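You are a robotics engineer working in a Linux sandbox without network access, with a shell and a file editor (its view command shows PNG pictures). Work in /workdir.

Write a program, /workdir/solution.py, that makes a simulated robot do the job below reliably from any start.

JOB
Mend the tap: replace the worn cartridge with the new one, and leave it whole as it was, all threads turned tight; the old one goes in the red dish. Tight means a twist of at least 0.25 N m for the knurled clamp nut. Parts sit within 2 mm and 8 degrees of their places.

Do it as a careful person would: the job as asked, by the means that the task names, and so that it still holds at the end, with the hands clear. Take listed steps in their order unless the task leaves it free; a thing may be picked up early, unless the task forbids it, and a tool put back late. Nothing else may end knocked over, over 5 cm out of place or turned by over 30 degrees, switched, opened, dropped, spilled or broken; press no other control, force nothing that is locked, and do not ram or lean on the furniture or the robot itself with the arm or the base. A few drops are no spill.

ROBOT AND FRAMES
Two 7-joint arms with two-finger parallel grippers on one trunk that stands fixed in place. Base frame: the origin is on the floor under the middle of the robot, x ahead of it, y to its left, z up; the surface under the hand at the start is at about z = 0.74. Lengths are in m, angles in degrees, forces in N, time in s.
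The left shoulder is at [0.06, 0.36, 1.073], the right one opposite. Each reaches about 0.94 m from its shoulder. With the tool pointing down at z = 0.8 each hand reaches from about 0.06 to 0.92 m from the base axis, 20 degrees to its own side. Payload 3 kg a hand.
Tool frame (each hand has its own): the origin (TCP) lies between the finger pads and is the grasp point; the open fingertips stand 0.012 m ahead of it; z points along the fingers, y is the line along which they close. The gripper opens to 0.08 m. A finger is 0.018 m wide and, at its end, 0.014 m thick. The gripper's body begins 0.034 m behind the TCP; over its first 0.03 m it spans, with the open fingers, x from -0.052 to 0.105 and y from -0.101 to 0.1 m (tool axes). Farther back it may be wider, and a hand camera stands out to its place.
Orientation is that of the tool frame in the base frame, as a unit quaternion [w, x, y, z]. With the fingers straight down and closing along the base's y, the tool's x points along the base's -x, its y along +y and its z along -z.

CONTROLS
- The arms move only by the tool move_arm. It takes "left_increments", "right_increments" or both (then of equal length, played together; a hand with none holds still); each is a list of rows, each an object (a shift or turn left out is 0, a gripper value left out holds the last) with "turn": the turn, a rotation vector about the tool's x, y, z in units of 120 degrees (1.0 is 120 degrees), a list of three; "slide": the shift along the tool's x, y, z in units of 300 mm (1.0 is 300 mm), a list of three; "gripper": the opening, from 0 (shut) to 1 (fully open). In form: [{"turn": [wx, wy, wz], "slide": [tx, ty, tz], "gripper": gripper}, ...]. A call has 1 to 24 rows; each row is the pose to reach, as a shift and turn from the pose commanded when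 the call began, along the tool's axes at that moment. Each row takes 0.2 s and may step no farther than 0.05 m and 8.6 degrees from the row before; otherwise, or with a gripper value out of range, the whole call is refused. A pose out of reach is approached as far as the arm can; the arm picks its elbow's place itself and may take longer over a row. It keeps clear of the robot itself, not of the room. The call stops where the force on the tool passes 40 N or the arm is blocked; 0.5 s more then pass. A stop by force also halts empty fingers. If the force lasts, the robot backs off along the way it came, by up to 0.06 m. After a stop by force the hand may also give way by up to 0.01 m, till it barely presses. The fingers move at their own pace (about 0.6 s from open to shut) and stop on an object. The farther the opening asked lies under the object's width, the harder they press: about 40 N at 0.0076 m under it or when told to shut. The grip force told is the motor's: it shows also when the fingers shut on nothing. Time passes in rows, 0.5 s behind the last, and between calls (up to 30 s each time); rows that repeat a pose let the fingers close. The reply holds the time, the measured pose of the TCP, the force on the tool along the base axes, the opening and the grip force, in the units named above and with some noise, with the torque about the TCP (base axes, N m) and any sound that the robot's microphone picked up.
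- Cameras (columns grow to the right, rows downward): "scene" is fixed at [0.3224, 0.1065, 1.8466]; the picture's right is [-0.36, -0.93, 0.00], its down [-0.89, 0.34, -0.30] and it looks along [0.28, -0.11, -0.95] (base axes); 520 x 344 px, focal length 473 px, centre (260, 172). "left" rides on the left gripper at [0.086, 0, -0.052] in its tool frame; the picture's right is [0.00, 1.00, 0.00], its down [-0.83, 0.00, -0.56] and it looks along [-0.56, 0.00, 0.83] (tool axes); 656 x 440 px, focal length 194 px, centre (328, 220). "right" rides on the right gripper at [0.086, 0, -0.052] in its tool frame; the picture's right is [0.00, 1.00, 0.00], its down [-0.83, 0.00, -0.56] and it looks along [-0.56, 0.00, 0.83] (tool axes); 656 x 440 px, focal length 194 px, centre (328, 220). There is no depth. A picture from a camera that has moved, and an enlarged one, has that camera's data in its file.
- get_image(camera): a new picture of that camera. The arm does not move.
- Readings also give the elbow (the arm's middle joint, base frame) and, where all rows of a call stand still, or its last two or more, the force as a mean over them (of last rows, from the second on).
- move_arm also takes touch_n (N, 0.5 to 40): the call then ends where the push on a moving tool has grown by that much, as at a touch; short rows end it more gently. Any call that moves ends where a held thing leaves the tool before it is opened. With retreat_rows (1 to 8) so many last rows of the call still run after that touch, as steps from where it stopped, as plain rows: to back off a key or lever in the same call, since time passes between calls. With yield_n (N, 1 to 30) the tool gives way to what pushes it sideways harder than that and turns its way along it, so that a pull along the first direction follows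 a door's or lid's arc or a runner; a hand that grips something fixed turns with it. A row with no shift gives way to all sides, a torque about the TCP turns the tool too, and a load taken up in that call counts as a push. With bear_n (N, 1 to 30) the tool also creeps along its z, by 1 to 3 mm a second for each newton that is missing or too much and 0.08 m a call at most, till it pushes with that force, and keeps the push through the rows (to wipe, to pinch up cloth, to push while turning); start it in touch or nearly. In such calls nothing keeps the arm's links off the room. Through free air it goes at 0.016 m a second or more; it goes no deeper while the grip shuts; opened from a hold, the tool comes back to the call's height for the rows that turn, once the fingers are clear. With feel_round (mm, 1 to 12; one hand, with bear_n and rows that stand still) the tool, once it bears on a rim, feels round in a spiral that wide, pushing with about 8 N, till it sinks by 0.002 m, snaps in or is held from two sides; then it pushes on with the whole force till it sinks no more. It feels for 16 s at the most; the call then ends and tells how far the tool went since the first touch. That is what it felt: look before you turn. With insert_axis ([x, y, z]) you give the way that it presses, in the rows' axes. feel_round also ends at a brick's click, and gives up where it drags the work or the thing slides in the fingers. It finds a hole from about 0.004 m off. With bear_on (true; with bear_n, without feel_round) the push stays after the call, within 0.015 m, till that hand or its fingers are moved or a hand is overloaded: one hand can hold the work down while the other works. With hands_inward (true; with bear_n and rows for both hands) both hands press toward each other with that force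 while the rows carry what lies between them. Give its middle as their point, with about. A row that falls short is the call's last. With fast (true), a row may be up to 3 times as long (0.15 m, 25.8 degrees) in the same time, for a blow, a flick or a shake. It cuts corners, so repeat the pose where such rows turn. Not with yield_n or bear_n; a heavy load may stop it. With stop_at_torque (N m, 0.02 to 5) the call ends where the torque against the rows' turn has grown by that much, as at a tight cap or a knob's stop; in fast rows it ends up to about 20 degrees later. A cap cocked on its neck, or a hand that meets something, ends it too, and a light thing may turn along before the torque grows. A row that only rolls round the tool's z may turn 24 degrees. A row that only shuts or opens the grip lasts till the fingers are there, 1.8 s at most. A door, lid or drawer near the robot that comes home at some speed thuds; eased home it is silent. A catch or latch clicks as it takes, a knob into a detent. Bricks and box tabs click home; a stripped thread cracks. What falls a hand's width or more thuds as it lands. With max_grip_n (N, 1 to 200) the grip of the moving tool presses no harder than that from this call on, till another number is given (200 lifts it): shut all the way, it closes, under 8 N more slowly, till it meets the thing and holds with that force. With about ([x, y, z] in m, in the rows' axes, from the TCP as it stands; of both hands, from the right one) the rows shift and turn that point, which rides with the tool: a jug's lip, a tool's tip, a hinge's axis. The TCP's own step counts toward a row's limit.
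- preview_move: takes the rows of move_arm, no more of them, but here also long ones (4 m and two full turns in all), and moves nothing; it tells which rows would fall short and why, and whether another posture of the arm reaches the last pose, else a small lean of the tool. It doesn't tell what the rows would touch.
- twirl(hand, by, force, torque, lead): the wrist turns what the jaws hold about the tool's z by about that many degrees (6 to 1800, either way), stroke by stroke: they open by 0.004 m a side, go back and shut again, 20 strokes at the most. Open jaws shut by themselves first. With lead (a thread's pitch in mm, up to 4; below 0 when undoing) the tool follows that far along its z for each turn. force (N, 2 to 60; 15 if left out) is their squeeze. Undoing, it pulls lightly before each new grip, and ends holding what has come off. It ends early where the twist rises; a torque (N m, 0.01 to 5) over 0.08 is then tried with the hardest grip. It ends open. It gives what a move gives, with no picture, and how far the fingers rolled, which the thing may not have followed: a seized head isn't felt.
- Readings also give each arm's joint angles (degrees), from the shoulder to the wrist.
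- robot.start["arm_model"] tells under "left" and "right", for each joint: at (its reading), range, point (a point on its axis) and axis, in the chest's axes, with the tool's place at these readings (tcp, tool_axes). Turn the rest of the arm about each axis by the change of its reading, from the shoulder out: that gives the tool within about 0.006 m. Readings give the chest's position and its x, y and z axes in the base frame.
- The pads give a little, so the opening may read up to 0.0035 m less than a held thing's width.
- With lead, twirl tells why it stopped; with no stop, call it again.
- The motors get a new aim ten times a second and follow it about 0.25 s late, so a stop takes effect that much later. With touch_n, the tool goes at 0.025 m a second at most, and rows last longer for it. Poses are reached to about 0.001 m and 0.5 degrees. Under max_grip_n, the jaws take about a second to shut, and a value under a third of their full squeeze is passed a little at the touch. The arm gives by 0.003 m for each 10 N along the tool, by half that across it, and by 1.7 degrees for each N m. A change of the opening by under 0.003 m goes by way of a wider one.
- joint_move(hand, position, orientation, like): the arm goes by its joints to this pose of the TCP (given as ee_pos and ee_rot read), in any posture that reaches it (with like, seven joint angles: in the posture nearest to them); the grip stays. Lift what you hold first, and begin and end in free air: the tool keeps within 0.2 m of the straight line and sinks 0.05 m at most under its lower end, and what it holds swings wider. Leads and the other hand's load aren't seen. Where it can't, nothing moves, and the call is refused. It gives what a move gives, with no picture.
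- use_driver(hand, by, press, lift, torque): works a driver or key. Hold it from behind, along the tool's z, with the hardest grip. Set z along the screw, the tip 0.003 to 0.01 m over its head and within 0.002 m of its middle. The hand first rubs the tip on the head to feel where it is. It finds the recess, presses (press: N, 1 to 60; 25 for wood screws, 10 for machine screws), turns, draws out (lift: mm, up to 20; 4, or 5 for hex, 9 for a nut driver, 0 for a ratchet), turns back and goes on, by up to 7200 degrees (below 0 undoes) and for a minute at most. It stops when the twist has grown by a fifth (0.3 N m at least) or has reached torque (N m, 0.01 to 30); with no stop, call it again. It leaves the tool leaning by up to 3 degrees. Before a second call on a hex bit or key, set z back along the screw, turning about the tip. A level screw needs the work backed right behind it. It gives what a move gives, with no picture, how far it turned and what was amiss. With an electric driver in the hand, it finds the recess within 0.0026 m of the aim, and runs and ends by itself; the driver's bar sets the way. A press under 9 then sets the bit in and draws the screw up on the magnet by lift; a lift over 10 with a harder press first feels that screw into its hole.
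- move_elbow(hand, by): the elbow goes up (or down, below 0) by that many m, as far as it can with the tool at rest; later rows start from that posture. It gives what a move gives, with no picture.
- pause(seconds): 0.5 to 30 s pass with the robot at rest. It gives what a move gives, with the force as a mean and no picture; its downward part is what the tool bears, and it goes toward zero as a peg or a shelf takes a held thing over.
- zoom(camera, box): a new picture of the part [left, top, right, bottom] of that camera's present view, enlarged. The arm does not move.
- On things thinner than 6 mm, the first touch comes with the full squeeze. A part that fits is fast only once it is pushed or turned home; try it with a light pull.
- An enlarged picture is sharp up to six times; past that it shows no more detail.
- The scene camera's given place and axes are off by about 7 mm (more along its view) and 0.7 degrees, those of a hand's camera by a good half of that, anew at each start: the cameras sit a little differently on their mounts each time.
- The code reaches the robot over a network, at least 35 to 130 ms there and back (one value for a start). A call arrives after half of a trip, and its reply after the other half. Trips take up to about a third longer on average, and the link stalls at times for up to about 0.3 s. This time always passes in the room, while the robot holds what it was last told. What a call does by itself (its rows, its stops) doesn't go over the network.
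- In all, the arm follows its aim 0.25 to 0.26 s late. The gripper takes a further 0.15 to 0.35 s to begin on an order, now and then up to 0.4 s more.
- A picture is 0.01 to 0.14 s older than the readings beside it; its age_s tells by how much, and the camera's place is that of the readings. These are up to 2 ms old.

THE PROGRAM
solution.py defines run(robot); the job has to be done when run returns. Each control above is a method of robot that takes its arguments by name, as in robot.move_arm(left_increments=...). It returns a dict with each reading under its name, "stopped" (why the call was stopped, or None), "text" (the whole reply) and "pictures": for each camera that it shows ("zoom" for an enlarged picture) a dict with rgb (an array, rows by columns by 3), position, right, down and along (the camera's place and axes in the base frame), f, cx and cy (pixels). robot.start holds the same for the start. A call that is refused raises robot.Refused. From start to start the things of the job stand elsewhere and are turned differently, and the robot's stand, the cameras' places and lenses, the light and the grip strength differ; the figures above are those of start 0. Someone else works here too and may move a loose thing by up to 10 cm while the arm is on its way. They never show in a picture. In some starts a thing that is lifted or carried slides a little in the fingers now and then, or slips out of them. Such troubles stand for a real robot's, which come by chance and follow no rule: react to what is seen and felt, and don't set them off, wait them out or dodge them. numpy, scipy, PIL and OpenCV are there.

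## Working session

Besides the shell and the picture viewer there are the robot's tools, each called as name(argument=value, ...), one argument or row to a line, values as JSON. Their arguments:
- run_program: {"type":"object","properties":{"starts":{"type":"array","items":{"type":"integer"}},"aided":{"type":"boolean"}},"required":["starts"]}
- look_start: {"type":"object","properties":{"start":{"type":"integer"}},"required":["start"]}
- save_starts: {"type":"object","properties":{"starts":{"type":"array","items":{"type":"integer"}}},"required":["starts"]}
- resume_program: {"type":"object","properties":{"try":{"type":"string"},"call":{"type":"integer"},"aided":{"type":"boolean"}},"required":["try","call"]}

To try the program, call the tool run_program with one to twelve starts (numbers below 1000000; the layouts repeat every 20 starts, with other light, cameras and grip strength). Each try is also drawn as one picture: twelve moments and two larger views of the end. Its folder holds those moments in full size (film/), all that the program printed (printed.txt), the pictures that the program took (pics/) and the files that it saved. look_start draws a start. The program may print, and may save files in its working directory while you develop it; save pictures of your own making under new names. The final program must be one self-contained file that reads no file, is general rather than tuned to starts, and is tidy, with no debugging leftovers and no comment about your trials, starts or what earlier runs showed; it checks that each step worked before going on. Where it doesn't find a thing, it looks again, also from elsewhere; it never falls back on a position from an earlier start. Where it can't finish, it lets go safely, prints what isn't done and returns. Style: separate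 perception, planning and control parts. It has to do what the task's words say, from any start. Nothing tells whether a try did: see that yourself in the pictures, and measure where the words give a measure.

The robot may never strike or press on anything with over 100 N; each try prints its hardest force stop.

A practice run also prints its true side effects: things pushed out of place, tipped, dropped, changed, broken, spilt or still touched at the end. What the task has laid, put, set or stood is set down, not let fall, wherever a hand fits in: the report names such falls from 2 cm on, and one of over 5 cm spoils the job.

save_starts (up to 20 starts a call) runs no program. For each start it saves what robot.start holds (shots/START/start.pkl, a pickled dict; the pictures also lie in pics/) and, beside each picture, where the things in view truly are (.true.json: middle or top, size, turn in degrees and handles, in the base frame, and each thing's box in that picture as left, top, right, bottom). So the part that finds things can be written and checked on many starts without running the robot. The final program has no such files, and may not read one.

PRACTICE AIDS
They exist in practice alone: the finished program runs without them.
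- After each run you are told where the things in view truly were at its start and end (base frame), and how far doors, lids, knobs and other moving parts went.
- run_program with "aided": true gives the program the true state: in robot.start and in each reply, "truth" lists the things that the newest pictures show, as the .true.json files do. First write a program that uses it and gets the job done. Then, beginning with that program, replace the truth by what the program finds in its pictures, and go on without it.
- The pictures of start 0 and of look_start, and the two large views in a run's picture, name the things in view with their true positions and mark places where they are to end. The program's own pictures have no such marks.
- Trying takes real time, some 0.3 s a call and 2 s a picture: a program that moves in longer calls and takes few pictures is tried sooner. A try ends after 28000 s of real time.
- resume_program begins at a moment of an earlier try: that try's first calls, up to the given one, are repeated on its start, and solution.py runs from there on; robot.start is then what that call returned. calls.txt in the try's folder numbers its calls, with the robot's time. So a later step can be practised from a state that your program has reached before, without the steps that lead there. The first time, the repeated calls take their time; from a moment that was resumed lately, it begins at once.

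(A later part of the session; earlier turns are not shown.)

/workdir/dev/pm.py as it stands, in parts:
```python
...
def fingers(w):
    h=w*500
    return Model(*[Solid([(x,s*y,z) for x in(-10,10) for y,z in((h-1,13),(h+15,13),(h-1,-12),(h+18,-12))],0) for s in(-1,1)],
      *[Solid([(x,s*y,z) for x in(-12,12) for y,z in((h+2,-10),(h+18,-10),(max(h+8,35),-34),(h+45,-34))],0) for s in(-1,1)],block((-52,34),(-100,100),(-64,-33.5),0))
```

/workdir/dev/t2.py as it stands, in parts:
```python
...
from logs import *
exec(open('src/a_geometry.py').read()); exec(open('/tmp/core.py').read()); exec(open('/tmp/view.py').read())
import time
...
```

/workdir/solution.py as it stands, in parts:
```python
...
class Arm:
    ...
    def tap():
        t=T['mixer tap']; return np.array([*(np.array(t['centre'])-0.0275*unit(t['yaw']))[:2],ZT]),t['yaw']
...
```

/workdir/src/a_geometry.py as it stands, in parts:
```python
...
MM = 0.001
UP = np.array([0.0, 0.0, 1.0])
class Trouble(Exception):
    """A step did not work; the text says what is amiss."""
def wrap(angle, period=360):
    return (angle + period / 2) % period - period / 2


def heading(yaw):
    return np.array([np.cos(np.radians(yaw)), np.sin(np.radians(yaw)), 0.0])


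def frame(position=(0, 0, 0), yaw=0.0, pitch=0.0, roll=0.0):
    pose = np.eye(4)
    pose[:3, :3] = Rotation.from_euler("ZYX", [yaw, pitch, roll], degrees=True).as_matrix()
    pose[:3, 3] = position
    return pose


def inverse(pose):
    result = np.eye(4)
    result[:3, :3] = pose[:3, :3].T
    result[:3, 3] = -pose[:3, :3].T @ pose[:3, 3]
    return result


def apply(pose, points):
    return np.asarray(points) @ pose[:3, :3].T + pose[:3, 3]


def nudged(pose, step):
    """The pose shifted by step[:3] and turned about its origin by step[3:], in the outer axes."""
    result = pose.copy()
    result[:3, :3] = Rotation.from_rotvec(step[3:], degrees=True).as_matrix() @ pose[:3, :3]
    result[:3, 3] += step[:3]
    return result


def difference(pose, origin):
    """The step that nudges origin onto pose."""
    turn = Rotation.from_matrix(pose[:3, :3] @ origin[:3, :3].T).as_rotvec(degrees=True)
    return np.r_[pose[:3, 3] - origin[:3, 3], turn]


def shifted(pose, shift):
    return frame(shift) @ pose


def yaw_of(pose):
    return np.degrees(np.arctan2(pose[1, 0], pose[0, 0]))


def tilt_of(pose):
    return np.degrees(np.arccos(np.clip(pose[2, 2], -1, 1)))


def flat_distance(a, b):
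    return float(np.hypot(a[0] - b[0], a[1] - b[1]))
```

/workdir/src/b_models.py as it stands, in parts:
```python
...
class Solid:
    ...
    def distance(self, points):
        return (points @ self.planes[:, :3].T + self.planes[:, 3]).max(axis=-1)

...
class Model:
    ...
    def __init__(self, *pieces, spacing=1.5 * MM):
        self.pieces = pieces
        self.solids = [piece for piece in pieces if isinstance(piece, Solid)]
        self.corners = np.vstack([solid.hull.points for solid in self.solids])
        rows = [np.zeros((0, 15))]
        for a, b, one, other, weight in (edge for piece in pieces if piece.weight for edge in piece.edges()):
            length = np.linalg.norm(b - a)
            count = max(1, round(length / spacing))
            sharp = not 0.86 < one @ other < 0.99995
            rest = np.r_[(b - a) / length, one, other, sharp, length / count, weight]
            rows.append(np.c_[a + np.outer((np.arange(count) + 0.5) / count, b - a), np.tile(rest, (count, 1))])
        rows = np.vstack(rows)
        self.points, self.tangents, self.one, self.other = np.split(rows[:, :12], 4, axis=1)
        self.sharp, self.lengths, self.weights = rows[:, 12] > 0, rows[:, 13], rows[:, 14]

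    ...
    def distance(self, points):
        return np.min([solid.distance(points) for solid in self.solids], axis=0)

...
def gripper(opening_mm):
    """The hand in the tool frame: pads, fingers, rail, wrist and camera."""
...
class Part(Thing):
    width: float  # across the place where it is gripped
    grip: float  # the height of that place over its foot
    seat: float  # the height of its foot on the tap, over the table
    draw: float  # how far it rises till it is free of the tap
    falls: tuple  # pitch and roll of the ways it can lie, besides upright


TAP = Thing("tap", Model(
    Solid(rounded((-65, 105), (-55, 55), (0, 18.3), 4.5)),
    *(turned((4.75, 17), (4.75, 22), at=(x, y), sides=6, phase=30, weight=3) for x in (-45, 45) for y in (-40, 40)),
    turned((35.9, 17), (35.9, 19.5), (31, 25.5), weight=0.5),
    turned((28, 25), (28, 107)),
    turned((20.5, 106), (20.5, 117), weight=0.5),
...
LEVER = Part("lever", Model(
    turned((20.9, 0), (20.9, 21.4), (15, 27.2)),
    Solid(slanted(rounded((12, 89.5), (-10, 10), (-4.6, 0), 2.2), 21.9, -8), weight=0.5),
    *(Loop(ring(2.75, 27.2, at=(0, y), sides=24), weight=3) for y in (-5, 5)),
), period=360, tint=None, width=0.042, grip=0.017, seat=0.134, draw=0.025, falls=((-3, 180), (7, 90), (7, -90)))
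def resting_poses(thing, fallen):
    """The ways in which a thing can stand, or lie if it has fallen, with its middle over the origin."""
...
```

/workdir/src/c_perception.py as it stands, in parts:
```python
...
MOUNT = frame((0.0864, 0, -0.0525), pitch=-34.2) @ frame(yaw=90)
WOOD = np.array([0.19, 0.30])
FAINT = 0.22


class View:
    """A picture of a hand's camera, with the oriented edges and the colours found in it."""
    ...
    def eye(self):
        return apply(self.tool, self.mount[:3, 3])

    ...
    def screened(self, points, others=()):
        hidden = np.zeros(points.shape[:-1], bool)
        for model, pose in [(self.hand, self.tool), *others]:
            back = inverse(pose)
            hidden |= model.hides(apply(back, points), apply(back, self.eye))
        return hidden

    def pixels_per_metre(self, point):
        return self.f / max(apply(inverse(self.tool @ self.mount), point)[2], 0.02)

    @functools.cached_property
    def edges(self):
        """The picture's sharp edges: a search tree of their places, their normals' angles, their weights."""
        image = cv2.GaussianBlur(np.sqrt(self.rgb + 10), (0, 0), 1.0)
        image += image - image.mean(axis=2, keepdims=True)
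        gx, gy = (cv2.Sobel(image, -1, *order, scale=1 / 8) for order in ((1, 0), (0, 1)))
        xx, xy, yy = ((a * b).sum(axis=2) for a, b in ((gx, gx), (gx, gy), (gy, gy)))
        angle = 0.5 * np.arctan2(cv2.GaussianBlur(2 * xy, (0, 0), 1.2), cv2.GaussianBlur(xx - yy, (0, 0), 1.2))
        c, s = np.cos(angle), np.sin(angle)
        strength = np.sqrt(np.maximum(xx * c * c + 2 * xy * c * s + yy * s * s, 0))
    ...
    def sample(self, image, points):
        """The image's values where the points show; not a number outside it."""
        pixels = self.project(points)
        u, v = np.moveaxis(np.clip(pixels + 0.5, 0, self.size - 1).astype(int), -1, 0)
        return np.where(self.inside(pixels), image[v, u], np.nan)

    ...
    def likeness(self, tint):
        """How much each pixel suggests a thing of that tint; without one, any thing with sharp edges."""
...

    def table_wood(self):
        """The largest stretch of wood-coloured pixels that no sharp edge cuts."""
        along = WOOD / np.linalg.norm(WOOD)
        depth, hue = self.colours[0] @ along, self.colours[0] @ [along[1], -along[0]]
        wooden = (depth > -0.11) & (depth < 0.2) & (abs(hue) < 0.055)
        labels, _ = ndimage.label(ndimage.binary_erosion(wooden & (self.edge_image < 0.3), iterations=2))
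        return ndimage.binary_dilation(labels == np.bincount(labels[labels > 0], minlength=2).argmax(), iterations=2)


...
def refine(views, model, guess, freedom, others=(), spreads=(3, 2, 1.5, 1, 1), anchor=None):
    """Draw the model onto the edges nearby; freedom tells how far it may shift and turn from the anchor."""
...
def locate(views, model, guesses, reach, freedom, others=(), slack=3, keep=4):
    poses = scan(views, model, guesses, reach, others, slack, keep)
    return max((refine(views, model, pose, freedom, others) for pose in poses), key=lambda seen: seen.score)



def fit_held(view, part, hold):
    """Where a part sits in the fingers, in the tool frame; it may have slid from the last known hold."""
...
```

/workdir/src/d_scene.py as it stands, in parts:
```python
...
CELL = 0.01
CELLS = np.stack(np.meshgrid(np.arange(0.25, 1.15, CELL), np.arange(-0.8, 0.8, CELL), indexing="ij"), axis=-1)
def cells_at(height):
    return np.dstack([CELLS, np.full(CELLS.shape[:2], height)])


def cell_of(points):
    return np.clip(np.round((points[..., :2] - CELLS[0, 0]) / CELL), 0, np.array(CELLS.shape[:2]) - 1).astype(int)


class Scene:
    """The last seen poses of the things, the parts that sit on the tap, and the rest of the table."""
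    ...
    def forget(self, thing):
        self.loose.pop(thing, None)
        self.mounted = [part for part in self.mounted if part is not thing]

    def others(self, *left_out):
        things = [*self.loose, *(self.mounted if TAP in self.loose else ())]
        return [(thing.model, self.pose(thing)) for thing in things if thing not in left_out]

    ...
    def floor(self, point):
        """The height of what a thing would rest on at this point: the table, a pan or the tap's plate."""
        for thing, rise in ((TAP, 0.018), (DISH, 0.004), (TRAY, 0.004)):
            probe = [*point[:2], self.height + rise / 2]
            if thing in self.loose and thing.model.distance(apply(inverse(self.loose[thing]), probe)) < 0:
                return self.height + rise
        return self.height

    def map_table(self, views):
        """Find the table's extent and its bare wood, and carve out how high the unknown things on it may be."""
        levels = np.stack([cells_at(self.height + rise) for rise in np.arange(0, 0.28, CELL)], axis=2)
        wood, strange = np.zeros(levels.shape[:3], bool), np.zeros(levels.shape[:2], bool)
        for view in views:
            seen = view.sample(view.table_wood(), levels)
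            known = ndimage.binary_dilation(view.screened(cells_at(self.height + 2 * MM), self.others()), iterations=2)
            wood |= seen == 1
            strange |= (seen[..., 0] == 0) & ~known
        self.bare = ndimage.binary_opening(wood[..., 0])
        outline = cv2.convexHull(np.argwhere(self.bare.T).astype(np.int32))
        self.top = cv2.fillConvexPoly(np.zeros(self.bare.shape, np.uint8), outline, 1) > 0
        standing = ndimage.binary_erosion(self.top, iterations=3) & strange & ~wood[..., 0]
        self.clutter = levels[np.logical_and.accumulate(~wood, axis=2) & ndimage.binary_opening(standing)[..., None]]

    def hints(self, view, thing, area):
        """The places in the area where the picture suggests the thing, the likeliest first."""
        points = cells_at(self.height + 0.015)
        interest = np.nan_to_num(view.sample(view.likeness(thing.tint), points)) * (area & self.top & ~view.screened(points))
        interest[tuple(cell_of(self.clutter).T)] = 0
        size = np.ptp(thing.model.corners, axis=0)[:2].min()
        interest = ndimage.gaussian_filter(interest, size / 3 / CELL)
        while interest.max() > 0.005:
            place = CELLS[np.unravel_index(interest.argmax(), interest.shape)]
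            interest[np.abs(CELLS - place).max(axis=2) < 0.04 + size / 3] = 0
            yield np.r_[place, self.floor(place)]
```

```bash
cd /workdir && python - <<'E'
s=open('src/a_geometry.py').read()
s=s.replace('''def flat_distance(a, b):
    return float(np.hypot(a[0] - b[0], a[1] - b[1]))
''','''def flat_distance(a, b):
    return np.linalg.norm(np.asarray(a)[..., :2] - np.asarray(b)[..., :2], axis=-1)


def tool_pose(position, yaw, lean=(0, 0)):
    """A hand that points down with this yaw and then leans by a level rotation vector."""
    return nudged(frame(position, yaw, pitch=180), [0, 0, 0, *lean, 0])


def tool_angles(pose):
    """The yaw and the lean that tool_pose would need."""
    axis = np.cross(-UP, pose[:3, 2])
    sine = np.linalg.norm(axis)
    lean = axis / max(sine, 1e-9) * np.degrees(np.arctan2(sine, -pose[2, 2]))
    return yaw_of(nudged(pose, [0, 0, 0, *-lean]) @ frame(pitch=180)), lean[:2]


def at_height(pose, height):
    return shifted(pose, (height - pose[2, 3]) * UP)


def backed(pose, distance):
    """The hand drawn back along its fingers."""
    return pose @ frame(-distance * UP)
''')
open('src/a_geometry.py','w').write(s)
s=open('src/b_models.py').read()
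s=s.replace('''        self.corners = np.vstack([solid.hull.points for solid in self.solids])
''','''        self.corners = np.vstack([solid.hull.points for solid in self.solids])
        self.middle, self.size = (self.corners.min(axis=0) + self.corners.max(axis=0)) / 2, np.ptp(self.corners, axis=0)
''')
s=s.replace('''    falls: tuple  # pitch and roll of the ways it can lie, besides upright
''','''    falls: tuple  # pitch and roll of the ways it can lie, besides upright

    @property
    def opening(self):
        return min(self.width + 0.03, 0.08)
''')
open('src/b_models.py','w').write(s)

s=open('src/d_scene.py').read()
a=s.index('    def hints(')
s=s[:a]+'''    def hints(self, view, thing, tint, area):
        """The places in the area where the picture suggests the thing, the likeliest first."""
        points = cells_at(self.height + 0.015)
        interest = np.nan_to_num(view.sample(view.likeness(tint), points)) * (area & self.top & ~view.screened(points))
        interest[tuple(cell_of(self.clutter).T)] = 0
        size = thing.model.size[:2].min()
        interest = ndimage.gaussian_filter(interest, size / 3 / CELL)
        while interest.max() > 0.005:
            place = CELLS[np.unravel_index(interest.argmax(), interest.shape)]
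            interest[np.abs(CELLS - place).max(axis=2) < 0.04 + size / 3] = 0
            yield np.r_[place, self.floor(place)]

    def fit_around(self, view, thing, place, reach, fallen):
        """The best fit of the thing as it might rest near the place."""
        guesses = [shifted(rest, place) for rest in resting_poses(thing, fallen)]
        freedom = (0.01, 0.01, 0, 0, 0, 6 if thing.period or fallen else 0)
        seen = locate([view], thing.model, guesses, (reach, reach, 0), freedom, self.others(thing), slack=4, keep=6)
        step = self.floor(apply(seen.pose, thing.model.middle)) - place[2]
        if step:
            ray = seen.pose[:3, 3] - view.eye
            seen = refine([view], thing.model, shifted(seen.pose, ray * step / ray[2]), freedom, self.others(thing))
        return seen

    def fit_again(self, view, thing, others=()):
        """The fit of the thing close to where it is thought to be."""
        pose = self.pose(thing)
        period = 0 if thing is TAP or thing in self.mounted or tilt_of(pose) > 30 else thing.period
        guesses = [nudged(pose, [0, 0, 0, 0, 0, yaw]) for yaw in np.arange(0, period or 1, 10)]
        freedom = (4 * MM, 4 * MM, 0.5 * MM, 0, 0, 5 if thing.period else 0)
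        return locate([view], thing.model, guesses, (0.012, 0.012, 0), freedom, [*self.others(thing), *others], keep=6)

    def fit_on_tap(self, view, part):
        """The fit of the part on its seat, or stuck above it."""
        seat = self.seat(part)
        turns = (-8, 0, 8) if part.period else (0,)
        guesses = [nudged(seat, [0, 0, part.draw / 2, 0, 0, turn]) for turn in turns]
        freedom = (0.8 * MM, 0.8 * MM, 5 * MM, 1, 1, 5 if part.period else 0)
        return locate([view], part.model, guesses, (MM, MM, part.draw / 2 + 3 * MM), freedom, self.others(part))


'''
open('src/d_scene.py','w').write(s)
E
cat > src/e_planning.py <<'E'
# ======================================================================================
# Planning: which hand takes a part how, and where it sets it down
# ======================================================================================

SIDES = {"left": 1, "right": -1}
ARM_LENGTH = 0.705
WRIST_RANGE = 145
TRAVEL_HEIGHT = 0.225
ROOM = 0.02


def shoulder(side):
    return np.array([0.06, 0.36 * SIDES[side], 1.073])


def easy_yaw(side, position):
    """The hand's yaw at this position with its wrist in the middle of its range."""
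    x, y, _ = position - shoulder(side)
    return np.degrees(np.arctan2(y, x)) - 45 * SIDES[side]


def stretch(side, tool):
    """How much of its length the arm needs to bring its wrist joint to where this pose wants it."""
    x, y, z = apply(inverse(backed(tool, 0.21)), shoulder(side))
    return np.hypot(np.hypot(x, y) - 0.088, z) / ARM_LENGTH


def within_reach(side, tool):
    """The pose, drawn towards the shoulder as far as is needed."""
    inward = (shoulder(side) - tool[:3, 3]) * [1, 1, 0]
    poses = (shifted(tool, share * inward) for share in np.arange(0, 1, 0.005))
    return next((pose for pose in poses if stretch(side, pose) <= 1), tool)


def strain(side, tool):
    """How awkward the pose is for the arm; infinite where it cannot get there."""
    length = stretch(side, tool)
    wrist = abs(wrap(tool_angles(tool)[0] - easy_yaw(side, tool[:3, 3]))) / WRIST_RANGE
    return np.inf if max(length, wrist) > 1 else length ** 4 + 0.5 * wrist ** 2


def crowding(model, poses, obstacles):
    """By how much the model's solids lack room to the obstacles at the worst of these poses."""
    near = obstacles[flat_distance(obstacles, poses[0][:3, 3]) < 0.2]
    local = np.vstack([apply(inverse(pose), near) for pose in poses])
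    return sum(max(0, 1 - solid.distance(local).min(initial=ROOM) / ROOM) ** 2 for solid in model.solids)


def hand_cost(side, tool, part, obstacles, floor):
    """The cost of having the open hand come down to this pose."""
    cost = strain(side, tool)
    hand = gripper(round(part.opening / MM))
    if np.isinf(cost) or apply(tool, hand.corners)[:, 2].min() < floor - MM:
        return np.inf
    return cost + 6 * crowding(hand, [backed(tool, back) for back in (0, 0.04, 0.08)], obstacles)


def is_plain(hold):
    """Whether the hand holds the part from above its top, as fitting it needs."""
    return tilt_of(hold) > 172


def grips(part):
    """The hand's poses on a part, in the part's frame, each with its cost."""
    for spin, lean in itertools.product(range(0, 360, 15), (0, -20, 20)):
        askew = abs(wrap(spin, 180))
        if part is not LEVER or askew <= 30:
            tool = frame(part.grip * UP, spin, pitch=180 + lean)
            yield tool, (0.3 * askew / 90 if part.period else 0) + (3 if lean else 0)


def seatings(scene, part, side, hold):
    """The hand's poses that put the held part on its seat, each with its cost."""
    for turn in range(0, 360, part.period or 15):
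        tool = scene.seat(part) @ frame(yaw=turn) @ inverse(hold)
        yield strain(side, tool), tool


def cheapest(options, what):
    cost, *choice = min(options, key=lambda option: option[0], default=(np.inf,))
    if np.isinf(cost):
        raise Trouble(f"no hand can {what}")
    return choice


def plan_grip(scene, part, onward):
    """The hand and its pose on the part; onward(side, hold) tells whether the hand could go on from there."""
    pose = scene.pose(part)
    obstacles = scene.obstacles(part, *([TAP, *scene.mounted] if part in scene.mounted else []))
    options = []
    for side, (grip, cost) in itertools.product(SIDES, grips(part)):
        cost += hand_cost(side, pose @ grip, part, obstacles, scene.height)
        if np.isfinite(cost):
            options.append((cost + (0 if onward(side, inverse(grip)) else 3), side, grip))
    return cheapest(options, f"get hold of the {part.name}")


def plan_seating(scene, part, side, hold):
    return cheapest(seatings(scene, part, side, hold), f"bring the {part.name} to the tap")[0]


def plan_setting(scene, part, side, hold, places):
    """The hand's pose that sets the held part down at the best of the places, given with their costs."""
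    obstacles, options = scene.obstacles(part), []
    for (cost, place), yaw in itertools.product(places, range(0, 360, 20)):
        pose = frame(place, yaw)
        tool = pose @ inverse(hold)
        extra = hand_cost(side, tool, part, obstacles, scene.height)
        if np.isfinite(extra):
            outermost = apply(pose, part.model.skin)
            cost += 6 * crowding(part.model, [pose], obstacles) + 3 * (1 - scene.bare[tuple(cell_of(outermost).T)].min())
            options.append((cost + extra, tool))
    return cheapest(options, f"set the {part.name} down")[0]


def parking_places(scene, part, sides):
    """The best few places on bare table that these hands reach: roomy, away from tall things, near the tap."""
    obstacles = scene.obstacles(part)
    low, tall = scene.bare.copy(), np.ones_like(scene.bare)
    low[tuple(cell_of(obstacles).T)] = low[[0, -1]] = False
    tall[tuple(cell_of(obstacles[obstacles[:, 2] > scene.height + 0.04]).T)] = False
    room, headroom, inland = (ndimage.distance_transform_edt(free) * CELL for free in (low, tall, np.pad(scene.top[1:], ((1, 0), (0, 0)))))
    costs = (12 * np.maximum(0.08 - room, 0) + 6 * np.maximum(0.16 - headroom, 0) + 8 * np.maximum(0.13 - inland, 0)
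             + flat_distance(CELLS, scene.loose[TAP][:3, 3]))
    for side in sides:
        costs += 10 * np.maximum(flat_distance(CELLS, shoulder(side)) - 0.67, 0)
    costs[room < 0.045] = np.inf
    for _ in range(4):
        best = np.unravel_index(costs.argmin(), costs.shape)
        yield costs[best] * 3, np.r_[CELLS[best], scene.height]
        costs[flat_distance(CELLS, CELLS[best]) < 0.04] = np.inf


def plan_route(scene, side, start, goal):
    """The poses that lead up, over the things on the table and to above the goal."""
    way = np.linspace(start[:3, 3], goal[:3, 3], 12)
    passed = scene.clutter[flat_distance(scene.clutter[:, None], way).min(axis=1) < 0.07]
    height = max(scene.height + TRAVEL_HEIGHT, passed[:, 2].max(initial=0) + 0.02)
    rise = [at_height(start, height)] if start[2, 3] < height - 0.005 else []
    return [within_reach(side, pose) for pose in (*rise, at_height(goal, max(height, goal[2, 3])))]


def calibration_poses(side, tap):
    """Poses that show the tap from all round, some leaning and some off to a side."""
    for turn, lean, ahead, aside in ((-110, 0, 0.04, 0.05), (-50, -24, 0.02, 0), (15, 20, -0.06, 0),
                                     (70, 0, -0.04, -0.05), (125, -22, 0, 0.03)):
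        yaw = easy_yaw(side, tap[:3, 3]) + turn
        position = tap[:3, 3] + ahead * heading(yaw) + aside * heading(yaw + 90) + 0.265 * UP
        yield within_reach(side, tool_pose(position, yaw, lean * heading(yaw - 90)[:2]))


def lookout(side, turn=0):
    return tool_pose((0.49, 0.25 * SIDES[side], 1.15), turn)


def rest_pose(side):
    return tool_pose((0.42, 0.45 * SIDES[side], 1.15), 0)


E
cat > src/f_control.py <<'E'
# ======================================================================================
# Control: the arms, their fingers and their cameras
# ======================================================================================


class Link:
    """The robot's controls and its latest readings."""

    def __init__(self, robot):
        self.robot, self.readings = robot, dict(robot.start)

    def call(self, control, **arguments):
        reply = getattr(self.robot, control)(**arguments)
        self.readings.update(reply)
        return reply


class Hand:
    """One arm. Its rows count from the pose last commanded, which aim keeps track of."""

    def __init__(self, link, side):
        self.link, self.side, self.mount = link, side, MOUNT
        self.part, self.hold = None, None
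        self.resync()

    def read(self, name):
        return self.link.readings[f"{self.side}_{name}"]

    @property
    def pose(self):
        pose = frame(self.read("ee_pos"))
        pose[:3, :3] = Rotation.from_quat(np.roll(self.read("ee_rot"), -1)).as_matrix()
        return pose

    @property
    def width(self):
        return self.read("gripper_width")

    def load(self):
        return [(self.part.model, self.pose @ self.hold)] if self.part else []

    def resync(self):
        self.aim, self.doubt = self.pose, 1.0

    def play(self, poses, opening=None, **options):
        """Run through the poses in one call."""
        rows = []
        for pose in poses:
            step = difference(inverse(self.aim) @ pose, np.eye(4))
            rows.append({"slide": list(step[:3] / 0.3), "turn": list(step[3:] / 120)})
            if opening is not None:
                rows[-1]["gripper"] = opening / 0.08
        reply = self.link.call("move_arm", **{f"{self.side}_increments": rows}, **options)
        self.doubt += (4 * np.linalg.norm(poses[-1][:3, 3] - self.aim[:3, 3])) ** 2
        self.aim = poses[-1]
        if reply["stopped"] or "bear_n" in options or self.shortfall() > 0.008:
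            self.resync()
        if self.part and ("left the tool" in (reply["stopped"] or "") or self.width < self.part.width - 0.006):
            self.part = None
            raise Trouble("it slipped out of the fingers")
        return reply

    def shortfall(self):
        return np.linalg.norm(self.pose[:3, 3] - self.aim[:3, 3])

    def move(self, goal, step=0.045, **options):
        """Go straight to the goal and ease in; tells whether a touch ended the move."""
        yaw, lean = tool_angles(goal)
        middle = easy_yaw(self.side, goal[:3, 3])
        end = np.r_[goal[:3, 3], middle + wrap(yaw - middle), lean]
        while True:
            yaw, lean = tool_angles(self.aim)
            by_joint = easy_yaw(self.side, self.aim[:3, 3]) + SIDES[self.side] * (45 + self.read("joint angles")[6])
            start = np.r_[self.aim[:3, 3], by_joint + wrap(yaw - by_joint), lean]
            if np.linalg.norm(end[:3] - start[:3]) < 0.1 and abs(wrap(end[3] - start[3])) < 30:
                end[3] = start[3] + wrap(end[3] - start[3])
            change = end - start
            length = max(np.linalg.norm(change[:3]), np.linalg.norm(change[3:]) * step / 7.5, 1e-6)
            count = int(np.ceil(length / step))
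            shares = [row / count for row in range(1, min(count, 20) + 1)]
            if count <= 20:
                shares[-1:] = [1 - rest / length for rest in (0.02, 0.008, 0.002) if rest < 0.7 * length / count] + [1, 1]
            poses = [tool_pose(row[:3], row[3], row[4:]) for row in start + np.outer(shares, change)]
            reply = self.play(poses, **options)
            if reply["stopped"] and "touch_n" in options:
                return True
            if reply["stopped"] or np.linalg.norm(self.pose[:3, 3] - poses[-1][:3, 3]) > 0.015:
                raise Trouble(f"the {self.side} arm did not get to its goal")
            if count <= 20:
                self.correct_aim(length)
                return False

    def correct_aim(self, length):
        """Readings are noisy and sums of rows drift: after a free move, weigh one against the other."""
        if length > 0.0015 and np.linalg.norm(self.read("wrist_force")) < 2.5:
            gain = (self.doubt + 0.01) / (self.doubt + 1.01)
            self.aim, self.doubt = nudged(self.aim, gain * difference(self.pose, self.aim)), gain

    def set_fingers(self, opening):
        self.link.call("move_arm", **{f"{self.side}_increments": [{"gripper": opening / 0.08}]})

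    def grasp(self, part, hold):
        """Close no further than a firm grip needs, so that the fingers catch nothing else if the part slips."""
        self.set_fingers(part.width - 0.009)
        if abs(self.width - part.width) > 0.004:
            self.set_fingers(part.opening)
            raise Trouble("the fingers did not close on it")
        self.part, self.hold = part, hold

    def release(self):
        part, self.part = self.part, None
        self.set_fingers(part.opening)

    def feel_in(self):
        """Press gently and feel round till what is held sinks into its place."""
        self.play([self.aim] * 3, bear_n=8, feel_round=3)

    def twirl(self, **arguments):
        reply = self.link.call("twirl", hand=self.side, force=20, **arguments)
        self.resync()
        return reply

    def twist(self, angle, torque):
        """Roll the hand clockwise till the torque is reached; the torque that it then bears."""
        before = self.read("ft_torque")[2]
        self.play([self.aim @ frame(yaw=a) for a in np.arange(1, angle + 1)], stop_at_torque=torque)
        return self.read("ft_torque")[2] - before

    def look(self, point=None, size=None):
        """A picture of the hand's camera: whole, or enlarged to show so many m around the point."""
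        if point is None:
            picture = self.link.call("get_image", camera=self.side)["pictures"][self.side]
        else:
            whole = self.link.robot.start["pictures"][self.side]
            limits = np.array(whole["rgb"].shape[1::-1], float)
            x, y, depth = apply(inverse(self.pose @ self.mount), point)
            scale = whole["f"] / max(depth, 0.02)
            half = limits / 2 * np.clip(scale * size / limits[1], 1 / 6, 1)
            middle = np.clip([whole["cx"] + scale * x, whole["cy"] + scale * y], half, limits - half)
            box = [*map(float, middle - half), *map(float, middle + half)]
            picture = self.link.call("zoom", camera=self.side, box=box)["pictures"]["zoom"]
        return View(picture, self.pose, self.mount, self.width)


E
grep -n "tight\|stop_at_torque" runs/0[012]*/solution.py | head; grep -h "twirl" runs/026_start5/printed.txt | cut -c1-200; python - <<'E'
import pickle
d=pickle.load(open('/workdir/shots/3/start.pkl','rb')); print(d.keys()); print({k:v for k,v in d['pictures']['left'].items() if k!='rgb'})
E
```

```text
runs/011_start0/solution.py:63:        r=b.rel(h,[0,0,0],turn=-1,n=1,hold=2); b.show(h,'tighten')
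runs/012_start0/solution.py:62:        r=b.rel(h,[0,0,0],turn=12,n=24,stop_at_torque=tq); b.show(h,f'undo{tq}')
runs/012_start0/solution.py:67:        r=b.rel(h,[0,0,0],turn=-24,n=24,stop_at_torque=tq); b.show(h,f'tight{tq}')
runs/013_start0/solution.py:68:        b.call('get_image',camera=h); print('tight',round(b.yaw(h),2),s,b.st['right_gripper_width'],b.truth['knurled clamp nut']['yaw'],b.truth['mixer tap']['yaw'])
runs/014_start0/solution.py:65:        b.call('get_image',camera=h); print('tight',round(b.yaw(h),2),s,b.st['right_gripper_width'],b.truth['knurled clamp nut']['yaw'],b.truth['mixer tap']['yaw'],b.snd)
twirl        #58 t=151.7 p=[ 0.4432 -0.0175  0.8668] yaw=270.6 z=[-0.3 -0.2] F=[0.7, 0.4, 0.6] T=[-0.02, 0.0, -0.01] w=0.072 g=0.0 q=[ -21   30   61 -200]
twirl        #59 t=170.7 p=[ 0.4427 -0.0169  0.8729] yaw=270.6 z=[-0.2 -0.1] F=[-1.1, 0.3, -0.2] T=[-0.01, 0.01, -0.01] w=0.0473 g=17.7 q=[ -22   29   62 -201]
twirl        #129 t=352.3 p=[ 0.4429 -0.017   0.8614] yaw=-100.1 z=[-0.6  0.2] F=[-0.2, -0.4, 0.7] T=[0.03, -0.02, 0.01] w=0.0709 g=0.0 q=[-63 -55 104  99]
twirl        #130 t=376.7 p=[ 0.4429 -0.0171  0.861 ] yaw=106.0 z=[-0.1 -0.1] F=[-0.4, 0.2, -0.2] T=[-0.02, 0.0, -0.05] w=0.0716 g=0.0 q=[-80 -27 125 -90]
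dict_keys(['stopped', 'text', 't', 'left_ee_pos', 'left_ee_rot', 'left_wrist_force', 'left_ft_torque', 'left_gripper_width', 'left_grasp_force', 'left_joint angles', 'left_elbow', 'right_ee_pos', 'right_ee_rot', 'right_wrist_force', 'right_ft_torque', 'right_gripper_width', 'right_grasp_force', 'right_joint angles', 'right_elbow', 'chest position', 'chest axes', 'pictures', 'arm_model'])
{'position': array([0.459 , 0.1611, 1.2057]), 'right': array([-4.e-04,  1.e+00,  4.e-04]), 'down': array([8.275e-01, 1.000e-04, 5.614e-01]), 'along': array([ 5.614e-01,  6.000e-04, -8.275e-01]), 'f': 193.5, 'cx': 328.0, 'cy': 220.0, 'age_s': 0.03}
```

```bash
cd /workdir && python - <<'E'
s=open('src/f_control.py').read()
s=s.replace("if np.linalg.norm(end[:3] - start[:3]) < 0.1 and abs","if flat_distance(end, start) < 0.03 and abs")
s=s.replace('''        reply = getattr(self.robot, control)(**arguments)
''','''        try:
            reply = getattr(self.robot, control)(**arguments)
        except self.robot.Refused as refusal:
            raise Trouble(f"the robot refused {control} ({refusal})") from refusal
''')
s=s.replace('''            self.part = None
            raise Trouble("it slipped''','''            self.release()
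            raise Trouble("it slipped''')
s=s.replace('''        self.readings.update(reply)
''','''        self.readings.update(reply)
        self.sounds += reply.get("heard") or ""
''').replace("self.robot, self.readings = robot, dict(robot.start)","self.robot, self.readings, self.sounds = robot, dict(robot.start), \"\"")
open('src/f_control.py','w').write(s)
s=open('src/d_scene.py').read()
a=s.index('    def map_table(');b=s.index('    def hints(')
s=s[:a]+'''    def on_tap(self, part):
        offset = self.pose(part)[:3, 3] - self.loose[TAP][:3, 3]
        return np.hypot(*offset[:2]) < 0.03 and offset[2] > 0.07

    def outline_table(self, views):
        """Find where the table's wood shows, and how far the table extends."""
        wood = [view.sample(view.table_wood, cells_at(self.height)) == 1 for view in views]
        self.bare = ndimage.binary_opening(np.any(wood, axis=0))
        if self.bare.sum() * CELL ** 2 < 0.1:
            raise Trouble("the table is not seen")
        outline = cv2.convexHull(np.argwhere(self.bare.T).astype(np.int32))
        self.top = cv2.fillConvexPoly(np.zeros(self.bare.shape, np.uint8), outline, 1) > 0

    def carve_clutter(self, views):
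        """Whatever else stands on the table reaches at most as high as no view shows wood behind it."""
        levels = np.stack([cells_at(self.height + rise) for rise in np.arange(0, 0.28, CELL)], axis=2)
        wood, strange = np.zeros(levels.shape[:3], bool), np.zeros(levels.shape[:2], bool)
        for view in views:
            seen = view.sample(view.table_wood, levels)
            known = ndimage.binary_dilation(view.screened(cells_at(self.height + 2 * MM), self.others()), iterations=2)
            wood |= seen == 1
            strange |= (seen[..., 0] == 0) & ~known
        standing = ndimage.binary_opening(ndimage.binary_erosion(self.top, iterations=3) & strange & ~wood[..., 0])
        self.clutter = levels[np.logical_and.accumulate(~wood, axis=2) & standing[..., None]]

'''+s[b:]
open('src/d_scene.py','w').write(s)
s=open('src/c_perception.py').read()
s=s.replace("    def table_wood(self):","    @functools.cached_property\n    def table_wood(self):").replace("FAINT = 0.22\n","FAINT, CLEAR = 0.21, 0.35\n")
open('src/c_perception.py','w').write(s)
s=open('src/e_planning.py').read()
s=s.replace("if part in scene.mounted else []))","if scene.on_tap(part) else []))")
s=s.replace("def plan_grip(scene, part, onward):","def plan_grip(scene, part, sides, onward):").replace("in itertools.product(SIDES, grips(part)):","in itertools.product(sides, grips(part)):")
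a=s.index('def plan_setting(');b=s.index('def parking_places')
s=s[:a]+'''def plan_setting(scene, part, side, hold, places):
    """The pose in which to set the held part down at the best of the places, given with their costs."""
    obstacles, options = scene.obstacles(part), []
    for (cost, place), yaw in itertools.product(places, range(0, 360, 20)):
        pose = frame(place, yaw)
        cost += hand_cost(side, pose @ inverse(hold), part, obstacles, scene.height)
        if np.isfinite(cost):
            overhang = not scene.top[tuple(cell_of(apply(pose, part.model.corners)).T)].all()
            options.append((cost + 6 * crowding(part.model, [pose], obstacles) + 3 * overhang, pose))
    return cheapest(options, f"set the {part.name} down")[0]


'''+s[b:]
s=s.replace('''    low[tuple(cell_of(obstacles).T)] = low[[0, -1]] = False
''','''    low[tuple(cell_of(obstacles).T)] = False
''').replace('''    room, headroom, inland = (ndimage.distance_transform_edt(free) * CELL for free in (low, tall, np.pad(scene.top[1:], ((1, 0), (0, 0)))))
''','''    room, headroom, inland = (ndimage.distance_transform_edt(np.pad(free, 1))[1:-1, 1:-1] * CELL
                              for free in (low, tall, scene.top))
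''')
s=s.replace('''def lookout(side, turn=0):
    return tool_pose((0.49, 0.25 * SIDES[side], 1.15), turn)
''','''def lookout(side, turn=0):
    return tool_pose((0.49, 0.25 * SIDES[side], 1.15), turn)


def lookouts(scene, side, place):
    """Hands, poses and areas for a search: round the place from three sides if one is given, then everywhere."""
    for turn in (0, 110, -110) if place is not None else ():
        yaw = easy_yaw(side, place) + turn
        pose = tool_pose(np.r_[place[:2], scene.height + 0.3] - 0.04 * heading(yaw), yaw)
        yield side, within_reach(side, pose), flat_distance(CELLS, place) < 0.22
    for turn, looker in itertools.product((0, 50, -50), sorted(SIDES, key=lambda other: other != side)):
        yield looker, lookout(looker, turn), scene.top
''')
open('src/e_planning.py','w').write(s)
E
cat > src/g_job.py <<'E'
# ======================================================================================
# The job
# ======================================================================================

ATTEMPTS = 7
SEATED = 1.5 * MM
THREAD_START = 8.5 * MM
TIGHT, TIGHTENING = 0.25, 0.38


class Job:
    """Each step starts from what is known of the scene, so that it can be begun anew after a mishap."""

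    def __init__(self, robot):
        self.link, self.scene = Link(robot), Scene()
        self.hands = {side: Hand(self.link, side) for side in SIDES}
        self.hand = self.hands["right"]

    def steps(self):
        return [("look the table over", self.survey),
                *((f"take the {part.name} off", functools.partial(self.put_aside, part)) for part in (LEVER, DOME, NUT)),
                ("put the worn cartridge in the red dish", self.discard),
                *((f"fit the {part.name}", functools.partial(self.fit, part)) for part in (NEW, NUT, DOME, LEVER)),
                ("check the work and clear the hands", self.finish)]

    # ---- going and looking

    def travel(self, side, goal):
        """Bring this hand over the goal, with the other one out of its way."""
        for other in self.hands.values():
            resting = flat_distance(other.pose[:3, 3], rest_pose(other.side)[:3, 3]) < 0.02
            if other.side != side and not resting and flat_distance(other.pose[:3, 3], goal[:3, 3]) < 0.45:
                self.follow_route(other, rest_pose(other.side))
        self.hand = self.hands[side]
        self.follow_route(self.hand, goal)

    def follow_route(self, hand, goal):
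        for pose in plan_route(self.scene, hand.side, hand.aim, goal):
            if np.linalg.norm(difference(pose, hand.aim) / [MM, MM, MM, 1, 1, 1]) > 1:
                hand.move(pose)

    def rise(self):
        self.follow_route(self.hand, self.hand.aim)

    def overviews(self):
        views = []
        for side in SIDES:
            self.travel(side, lookout(side))
            views.append(self.hand.look())
        self.scene.outline_table(views)
        return views

    def closeup(self, thing, pose, margin=0.03):
        return self.hand.look(apply(pose, thing.model.middle), 0.8 * np.linalg.norm(thing.model.size) + margin)

    def inspect(self, thing):
        """Look whether the thing is where it is thought to be, and note its exact pose."""
        scene = self.scene
        seen = scene.fit_again(self.closeup(thing, scene.pose(thing)), thing, self.hand.load())
        if seen.score < FAINT:
            scene.forget(thing)
            raise Trouble(f"the {thing.name} is not where it was")
        if thing not in scene.mounted:
            scene.loose[thing] = seen.pose
        return seen.pose

    def inspect_on_tap(self, part):
        """Look whether the part is on the tap, and note whether it is seated."""
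        scene = self.scene
        seen = scene.fit_on_tap(self.closeup(part, shifted(scene.seat(part), 0.01 * UP), 0.05), part)
        scene.forget(part)
        if seen.score > FAINT:
            offset = difference(seen.pose, scene.seat(part))
            if offset[2] < SEATED and tilt_of(seen.pose) < 2.5 and (not part.period or abs(offset[5]) < 6):
                scene.mounted.append(part)
            else:
                scene.loose[part] = seen.pose
        return part in scene.mounted

    def find(self, thing, side=None):
        """The thing's pose. If that is not known, search: with the given hand from afar, else first round the hand."""
        scene, fallen = self.scene, isinstance(thing, Part) and side is None
        place = None if side else self.hand.pose[:3, 3]
        for looker, pose, area in lookouts(scene, side or self.hand.side, place):
            if scene.pose(thing) is not None:
                break
            self.travel(looker, pose)
            best = self.search_area(thing, area, fallen)
            if best and best.score > FAINT + 0.04:
                scene.loose[thing] = best.pose
        if scene.pose(thing) is None:
            raise Trouble(f"the {thing.name} is not found")
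        return scene.pose(thing)

    def search_area(self, thing, area, fallen):
        """The best sighting in enlarged pictures of the places that the whole picture hints at."""
        view, best = self.hand.look(), None
        reach = 0.035 + thing.model.size[:2].min() / 3
        for tint in dict.fromkeys([thing.tint, None] if fallen else [thing.tint]):
            for place in itertools.islice(self.scene.hints(view, thing, tint, area), 6):
                closeup = self.hand.look(place + thing.model.middle[2] * UP, 2 * reach + thing.model.size.max())
                seen = self.scene.fit_around(closeup, thing, place, reach, fallen)
                if seen.score > CLEAR:
                    return seen
                best = seen if best is None or seen.score > best.score else best
        return best

    def survey(self):
        scene = self.scene
        self.overviews()
        self.find(TAP, "right")
        for side in ("right", "left"):
            views = []
            for pose in calibration_poses(side, scene.loose[TAP]):
                self.travel(side, pose)
                views.append(self.closeup(TAP, scene.loose[TAP], 0))
            loaded = [(part.model, part.seat) for part in scene.mounted]
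            guess = scene.loose.pop(TAP)
            self.hand.mount, seen = calibrate(views, guess, loaded)
            if seen.score < FAINT:
                raise Trouble("the views of the tap do not agree")
            scene.loose[TAP], scene.height = seen.pose, seen.pose[2, 3]
        views = self.overviews()
        self.find(DISH, "right")
        self.find(TRAY, "left")
        self.find(NEW, "left")
        scene.carve_clutter(views)

    # ---- taking and setting down

    def take(self, part, onward=lambda side, hold: True):
        """Have the part in the hand, held so that onward(side, hold) agrees; set it down in between if need be."""
        for _ in range(3):
            if self.hand.part is not part:
                self.pick(part, onward)
            if onward(self.hand.side, self.hand.hold):
                return
            self.park(SIDES)
        raise Trouble(f"the {part.name} cannot be held as is needed")

    def pick(self, part, onward):
        scene = self.scene
        self.find(TAP)
        side, grip = plan_grip(scene, self.find(part) is not None and part, SIDES, onward)
        self.travel(side, backed(scene.pose(part) @ grip, 0.04))
        hand, on_tap = self.hand, scene.on_tap(part)
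        self.inspect(TAP if part in scene.mounted else part)
        side, grip = plan_grip(scene, part, [side], onward)
        tool = scene.pose(part) @ grip
        self.travel(side, backed(tool, 0.04))
        hand.move(backed(tool, 0.04), opening=part.opening)
        if hand.move(tool, step=0.005, touch_n=5) and np.linalg.norm(hand.pose[:3, 3] - tool[:3, 3]) > 0.004:
            self.rise()
            scene.forget(part)
            raise Trouble("the fingers met something on their way down")
        pose = self.inspect(part)
        miss = difference(inverse(hand.pose) @ pose @ grip, np.eye(4))
        if max(abs(miss[:2])) > 1.5 * MM or abs(miss[5]) > 4:
            hand.move(at_height(pose @ grip, hand.aim[2, 3]), step=0.003, touch_n=5)
        hold = inverse(hand.pose) @ pose
        if part is NUT and on_tap and pose[2, 3] < scene.seat(part)[2, 3] + THREAD_START:
            self.unscrew()
        hand.grasp(part, hold)
        scene.forget(part)
        if hand.move(shifted(hand.aim, (part.draw if on_tap else 0.02) * UP), step=0.004, touch_n=15):
            hand.release()
            raise Trouble("it does not come free")
        self.rise()

    def measure_hold(self):
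        """Note where the part sits in the fingers; tells whether that could be seen."""
        hand = self.hand
        seen = fit_held(self.closeup(hand.part, hand.pose @ hand.hold), hand.part, hand.hold)
        if seen.score > FAINT:
            hand.hold = seen.pose
        return seen.score > FAINT

    def set_down(self, pose, into=None):
        """Lower the held part till it stands at the pose, let go, and look that it stays."""
        hand, part = self.hand, self.hand.part
        self.travel(hand.side, pose @ inverse(hand.hold))
        hand.move(shifted(pose @ inverse(hand.hold), 0.02 * UP))
        self.measure_hold()
        if into:
            self.inspect(into)
        tool = pose @ inverse(hand.hold)
        hand.move(shifted(tool, 0.008 * UP), step=0.005, touch_n=3)
        if not hand.move(shifted(tool, -0.008 * UP), step=0.002, touch_n=3) or hand.pose[2, 3] > tool[2, 3] + 0.006:
            raise Trouble("it did not come to rest where the table is")
        self.scene.loose[part] = pose
        hand.release()
        self.rise()
        self.inspect(part)

    def park(self, sides):
        hand = self.hand
        places = list(parking_places(self.scene, hand.part, sides))
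        self.set_down(plan_setting(self.scene, hand.part, hand.side, hand.hold, places))

    def put_aside(self, part):
        self.take(part)
        self.park([self.hand.side])

    def discard(self):
        scene = self.scene

        def plan(side, hold):
            return plan_setting(scene, WORN, side, hold, [(0, scene.loose[DISH][:3, 3] + 4 * MM * UP)])

        self.find(DISH)
        self.take(WORN, lambda side, hold: stretch(side, scene.loose[DISH] @ inverse(hold)) <= 1)
        self.travel(self.hand.side, plan(self.hand.side, self.hand.hold) @ inverse(self.hand.hold))
        self.inspect(DISH)
        self.set_down(plan(self.hand.side, self.hand.hold), into=DISH)
        self.check_dish()

    def check_dish(self):
        middle = apply(self.scene.pose(WORN), WORN.model.middle)
        if np.abs(apply(inverse(self.inspect(DISH)), middle)[:2]).max() > 0.04:
            raise Trouble("the worn cartridge is not in the dish")

    # ---- work at the tap

    def unscrew(self):
        for _ in range(4):
            if "come off" in self.hand.twirl(by=-1500, lead=-2)["text"]:
                return
        self.scene.forget(NUT)
        raise Trouble("the nut does not come off its thread")

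    def fit(self, part):
        scene = self.scene

        def can_seat(side, hold):
            return is_plain(hold) and any(np.isfinite(cost) for cost, _ in seatings(scene, part, side, hold))

        self.find(TAP)
        self.take(part, can_seat)
        if not (self.seat() or self.seat()):
            self.park([self.hand.side])
            raise Trouble("it does not go onto its seat")
        self.hand.release()
        if part is NUT:
            self.screw_on()
        if not self.inspect_on_tap(part):
            raise Trouble("it is not seen on its seat")
        if part is NUT:
            self.tighten()
        self.rise()

    def seat(self):
        """Bring the held part onto its seat, or the nut onto its thread; tells whether it got there."""
        scene, hand, part = self.scene, self.hand, self.hand.part
        self.travel(hand.side, plan_seating(scene, part, hand.side, hand.hold))
        self.inspect(TAP)
        for _ in range(3):
            hold = hand.hold
            hand.move(shifted(plan_seating(scene, part, hand.side, hold), (part.draw + 0.006) * UP))
            if not self.measure_hold():
                return False
            change = difference(hand.hold, hold)
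            if max(abs(change[:2])) < 0.8 * MM and max(abs(change[3:])) < 1.5:
                break
        tool = plan_seating(scene, part, hand.side, hand.hold)
        self.link.sounds = ""

        def arrived():
            gap = hand.pose[2, 3] - tool[2, 3]
            return gap < (THREAD_START if part is NUT else 2 * MM) and (part is not LEVER or "snap" in self.link.sounds)

        hand.move(shifted(tool, -0.006 * UP), step=0.003, touch_n=4)
        for _ in range(2):
            if not arrived():
                hand.feel_in()
        return arrived()

    def face_nut(self, rise):
        """Put the open fingers squarely round the nut, with the wrist in the middle of its range."""
        position = self.scene.seat(NUT)[:3, 3] + (NUT.grip + rise) * UP
        self.hand.move(tool_pose(position, easy_yaw(self.hand.side, position)), opening=NUT.opening)

    def screw_on(self):
        self.face_nut(0.005)
        for _ in range(4):
            if "rose" in self.hand.twirl(by=1500, lead=2, torque=0.4)["text"]:
                break
        self.face_nut(0)

    def tighten(self):
        hand = self.hand
        for _ in range(3):
            hand.grasp(NUT, inverse(hand.pose) @ self.scene.seat(NUT))
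            torque = hand.twist(24, TIGHTENING)
            hand.release()
            if torque > 1.2 * TIGHT:
                return
        raise Trouble("the nut does not get tight")

    def finish(self):
        self.travel(self.hand.side, tool_pose(self.find(DISH)[:3, 3], easy_yaw(self.hand.side, self.find(DISH)[:3, 3])))
        try:
            self.inspect(WORN)
            self.check_dish()
        except Trouble:
            self.discard()
        self.withdraw()

    def withdraw(self):
        for side in SIDES:
            self.travel(side, rest_pose(side))

    def give_up(self):
        """Set down what is held and clear the hands, as far as that goes."""
        for action in ([lambda: self.park([self.hand.side])] * 2 if self.hand.part else []) + [self.withdraw]:
            try:
                action()
            except Trouble as trouble:
                print(f"While letting go: {trouble}.")


def run(robot):
    job = Job(robot)
    steps = job.steps()
    for index, (name, step) in enumerate(steps):
        for _ in range(ATTEMPTS):
            try:
                step()
                break
            except Trouble as trouble:
                print(f"Trying to {name}: {trouble}.")
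        else:
            job.give_up()
            print("Not done: " + "; ".join(name for name, _ in steps[index:]) + ".")
            return
    print("The tap is mended.")
E
sed -i 's/        side, grip = plan_grip(scene, self.find(part) is not None and part, SIDES, onward)/        self.find(part)\n        side, grip = plan_grip(scene, part, SIDES, onward)/' src/g_job.py
cat > dev/tail.py <<'E'


# ---- dev logging
import pickle as _pk, time as _tm, traceback as _tb, sys as _sys
np.set_printoptions(precision=4,suppress=True,linewidth=170)
_LOG=[]; _N=[0]; _J=[None]; _TRUTH={}
_NAMES={LEVER:'tap lever',DOME:'chrome dome cover',NUT:'knurled clamp nut',WORN:'worn cartridge',NEW:'new cartridge',TAP:'mixer tap',DISH:'red dish',TRAY:'grey parts tray'}
_call=Link.call
def _c(self,control,**k):
    _N[0]+=1; r=_call(self,control,**k)
    for t in r.get('truth') or []: _TRUTH[t['name']]=t
    st=r.get('stopped'); side=_J[0].hand.side; fn=_sys._getframe(1).f_code.co_name
    if r.get('heard') or (st and 'as much as' not in st) or control=='twirl' or 'bear_n' in k or 'stop_at_torque' in k or 'touch_n' in k or fn=='set_fingers':
        print(f"      #{_N[0]} t={r['t']:.0f} {control if control!='move_arm' else fn} {[x for x in k if 'incr' not in x]} p={r[side+'_ee_pos']} F={r[side+'_wrist_force']} Tz={r[side+'_ft_torque'][2]} w={r[side+'_gripper_width']} g={r[side+'_grasp_force']} {r.get('heard') or ''} {(st or '')[:110]} {r.get('fingers rolled','')}")
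    return r
Link.call=_c
def _wrap(owner,name):
    f=getattr(owner,name) if owner else globals()[name]
    def g(*a,**k):
        t0=_tm.time(); r=f(*a,**k)
        th=next(x for x in a if isinstance(x,Thing)); v=next(x for x in a if isinstance(x,View))
        pose=v.tool@r.pose if name=='fit_held' else r.pose; extra=''
        if name=='fit_held': d=difference(r.pose,a[2]); extra=f'change {(d[:3]*1000).round(1)} {d[3:].round(1)} hold {(r.pose[:3,3]*1000).round(1)}'
        if name=='fit_on_tap': extra=f'gap {(difference(r.pose,a[0].seat(th))[:3]*1000).round(1)}'
        t=_TRUTH.get(_NAMES[th])
        if t: extra+=f" err {((apply(pose,th.model.middle)-t['centre'])*1000).round(1)} tyaw {t['yaw']} ttilt {t['tilt']}"
        print(f"   #{_N[0]} {name} {th.name} s={r.score:.2f} p={pose[:3,3]} yaw={yaw_of(pose):.1f} tilt={tilt_of(pose):.1f} {extra} ({_tm.time()-t0:.1f}s)")
        _LOG[-1].update(kind=name,thing=th.name,pose=pose,score=r.score)
        return r
    setattr(owner,name,g) if owner else globals().__setitem__(name,g)
for _n in [n for n in dir(Scene) if n.startswith('fit_')]: _wrap(Scene,_n)
_wrap(None,'fit_held')
_look=Hand.look
def _l(self,*a,**k):
    v=_look(self,*a,**k); S=_J[0].scene
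    _LOG.append(dict(call=_N[0],side=self.side,jpg=cv2.imencode('.png',v.rgb.astype(np.uint8))[1],f=v.f,c=v.centre+.5,tool=v.tool,mount=v.mount,width=self.width,truth=dict(_TRUTH),
        loose={t.name:p for t,p in S.loose.items()},mounted=[t.name for t in S.mounted],held=(self.part.name,self.hold) if self.part else None,height=S.height))
    return v
Hand.look=_l
_cal=calibrate
def calibrate(*a):
    m,s=_cal(*a); print(f'   calibrate s={s.score:.2f} mount',(difference(m,MOUNT)*[1e3,1e3,1e3,1,1,1]).round(2),'tap',s.pose[:3,3],round(yaw_of(s.pose),2)); return m,s
def _trace(name):
    f=getattr(Job,name)
    def g(self,*a,**k):
        print(f"#{_N[0]} t={self.link.readings['t']:.0f} {name}",[x.name for x in a if isinstance(x,Thing)],self.hand.side); return f(self,*a,**k)
    setattr(Job,name,g)
for _n in ('pick','park','discard','fit','seat','finish'): _trace(_n)
_init=Job.__init__
def _i(self,robot): _J[0]=self; _init(self,robot)
Job.__init__=_i
_run=run
def run(robot):
    try: _run(robot)
    except Exception: _tb.print_exc(file=_sys.stdout)
    finally:
        S=_J[0].scene; _pk.dump(dict(log=_LOG,top=S.top,bare=S.bare,clutter=S.clutter),open('log.pkl','wb'))
E
cat > dev/build.sh <<'E'
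#!/bin/bash
# build.sh [tail files...]
cd /workdir; cat src/*.py "$@" > solution.py; python -c "import ast;ast.parse(open('solution.py').read())"; wc -l solution.py
E
chmod +x dev/build.sh; dev/build.sh dev/tail.py; python -c "
exec(open('solution.py').read())
T=tool_pose((0.5,0,1),30,20*heading(-60)[:2]); print(T, tool_angles(T)); print(tool_pose((0,0,0),0))"
```

```text
1390 solution.py
[[-0.8138 -0.5     0.2962  0.5   ]
 [-0.4698  0.866   0.171   0.    ]
 [-0.342   0.     -0.9397  1.    ]
 [ 0.      0.      0.      1.    ]] (np.float64(29.999999999999996), array([ 10.    , -17.3205]))
[[-1.  0.  0.  0.]
 [ 0.  1.  0.  0.]
 [-0.  0. -1.  0.]
 [ 0.  0.  0.  1.]]
```

```bash
cd /workdir && wc -l src/* dev/tail.py
```

```text
  107 src/a_geometry.py
  190 src/b_models.py
  267 src/c_perception.py
  117 src/d_scene.py
  168 src/e_planning.py
  148 src/f_control.py
  336 src/g_job.py
   57 dev/tail.py
 1390 total
```

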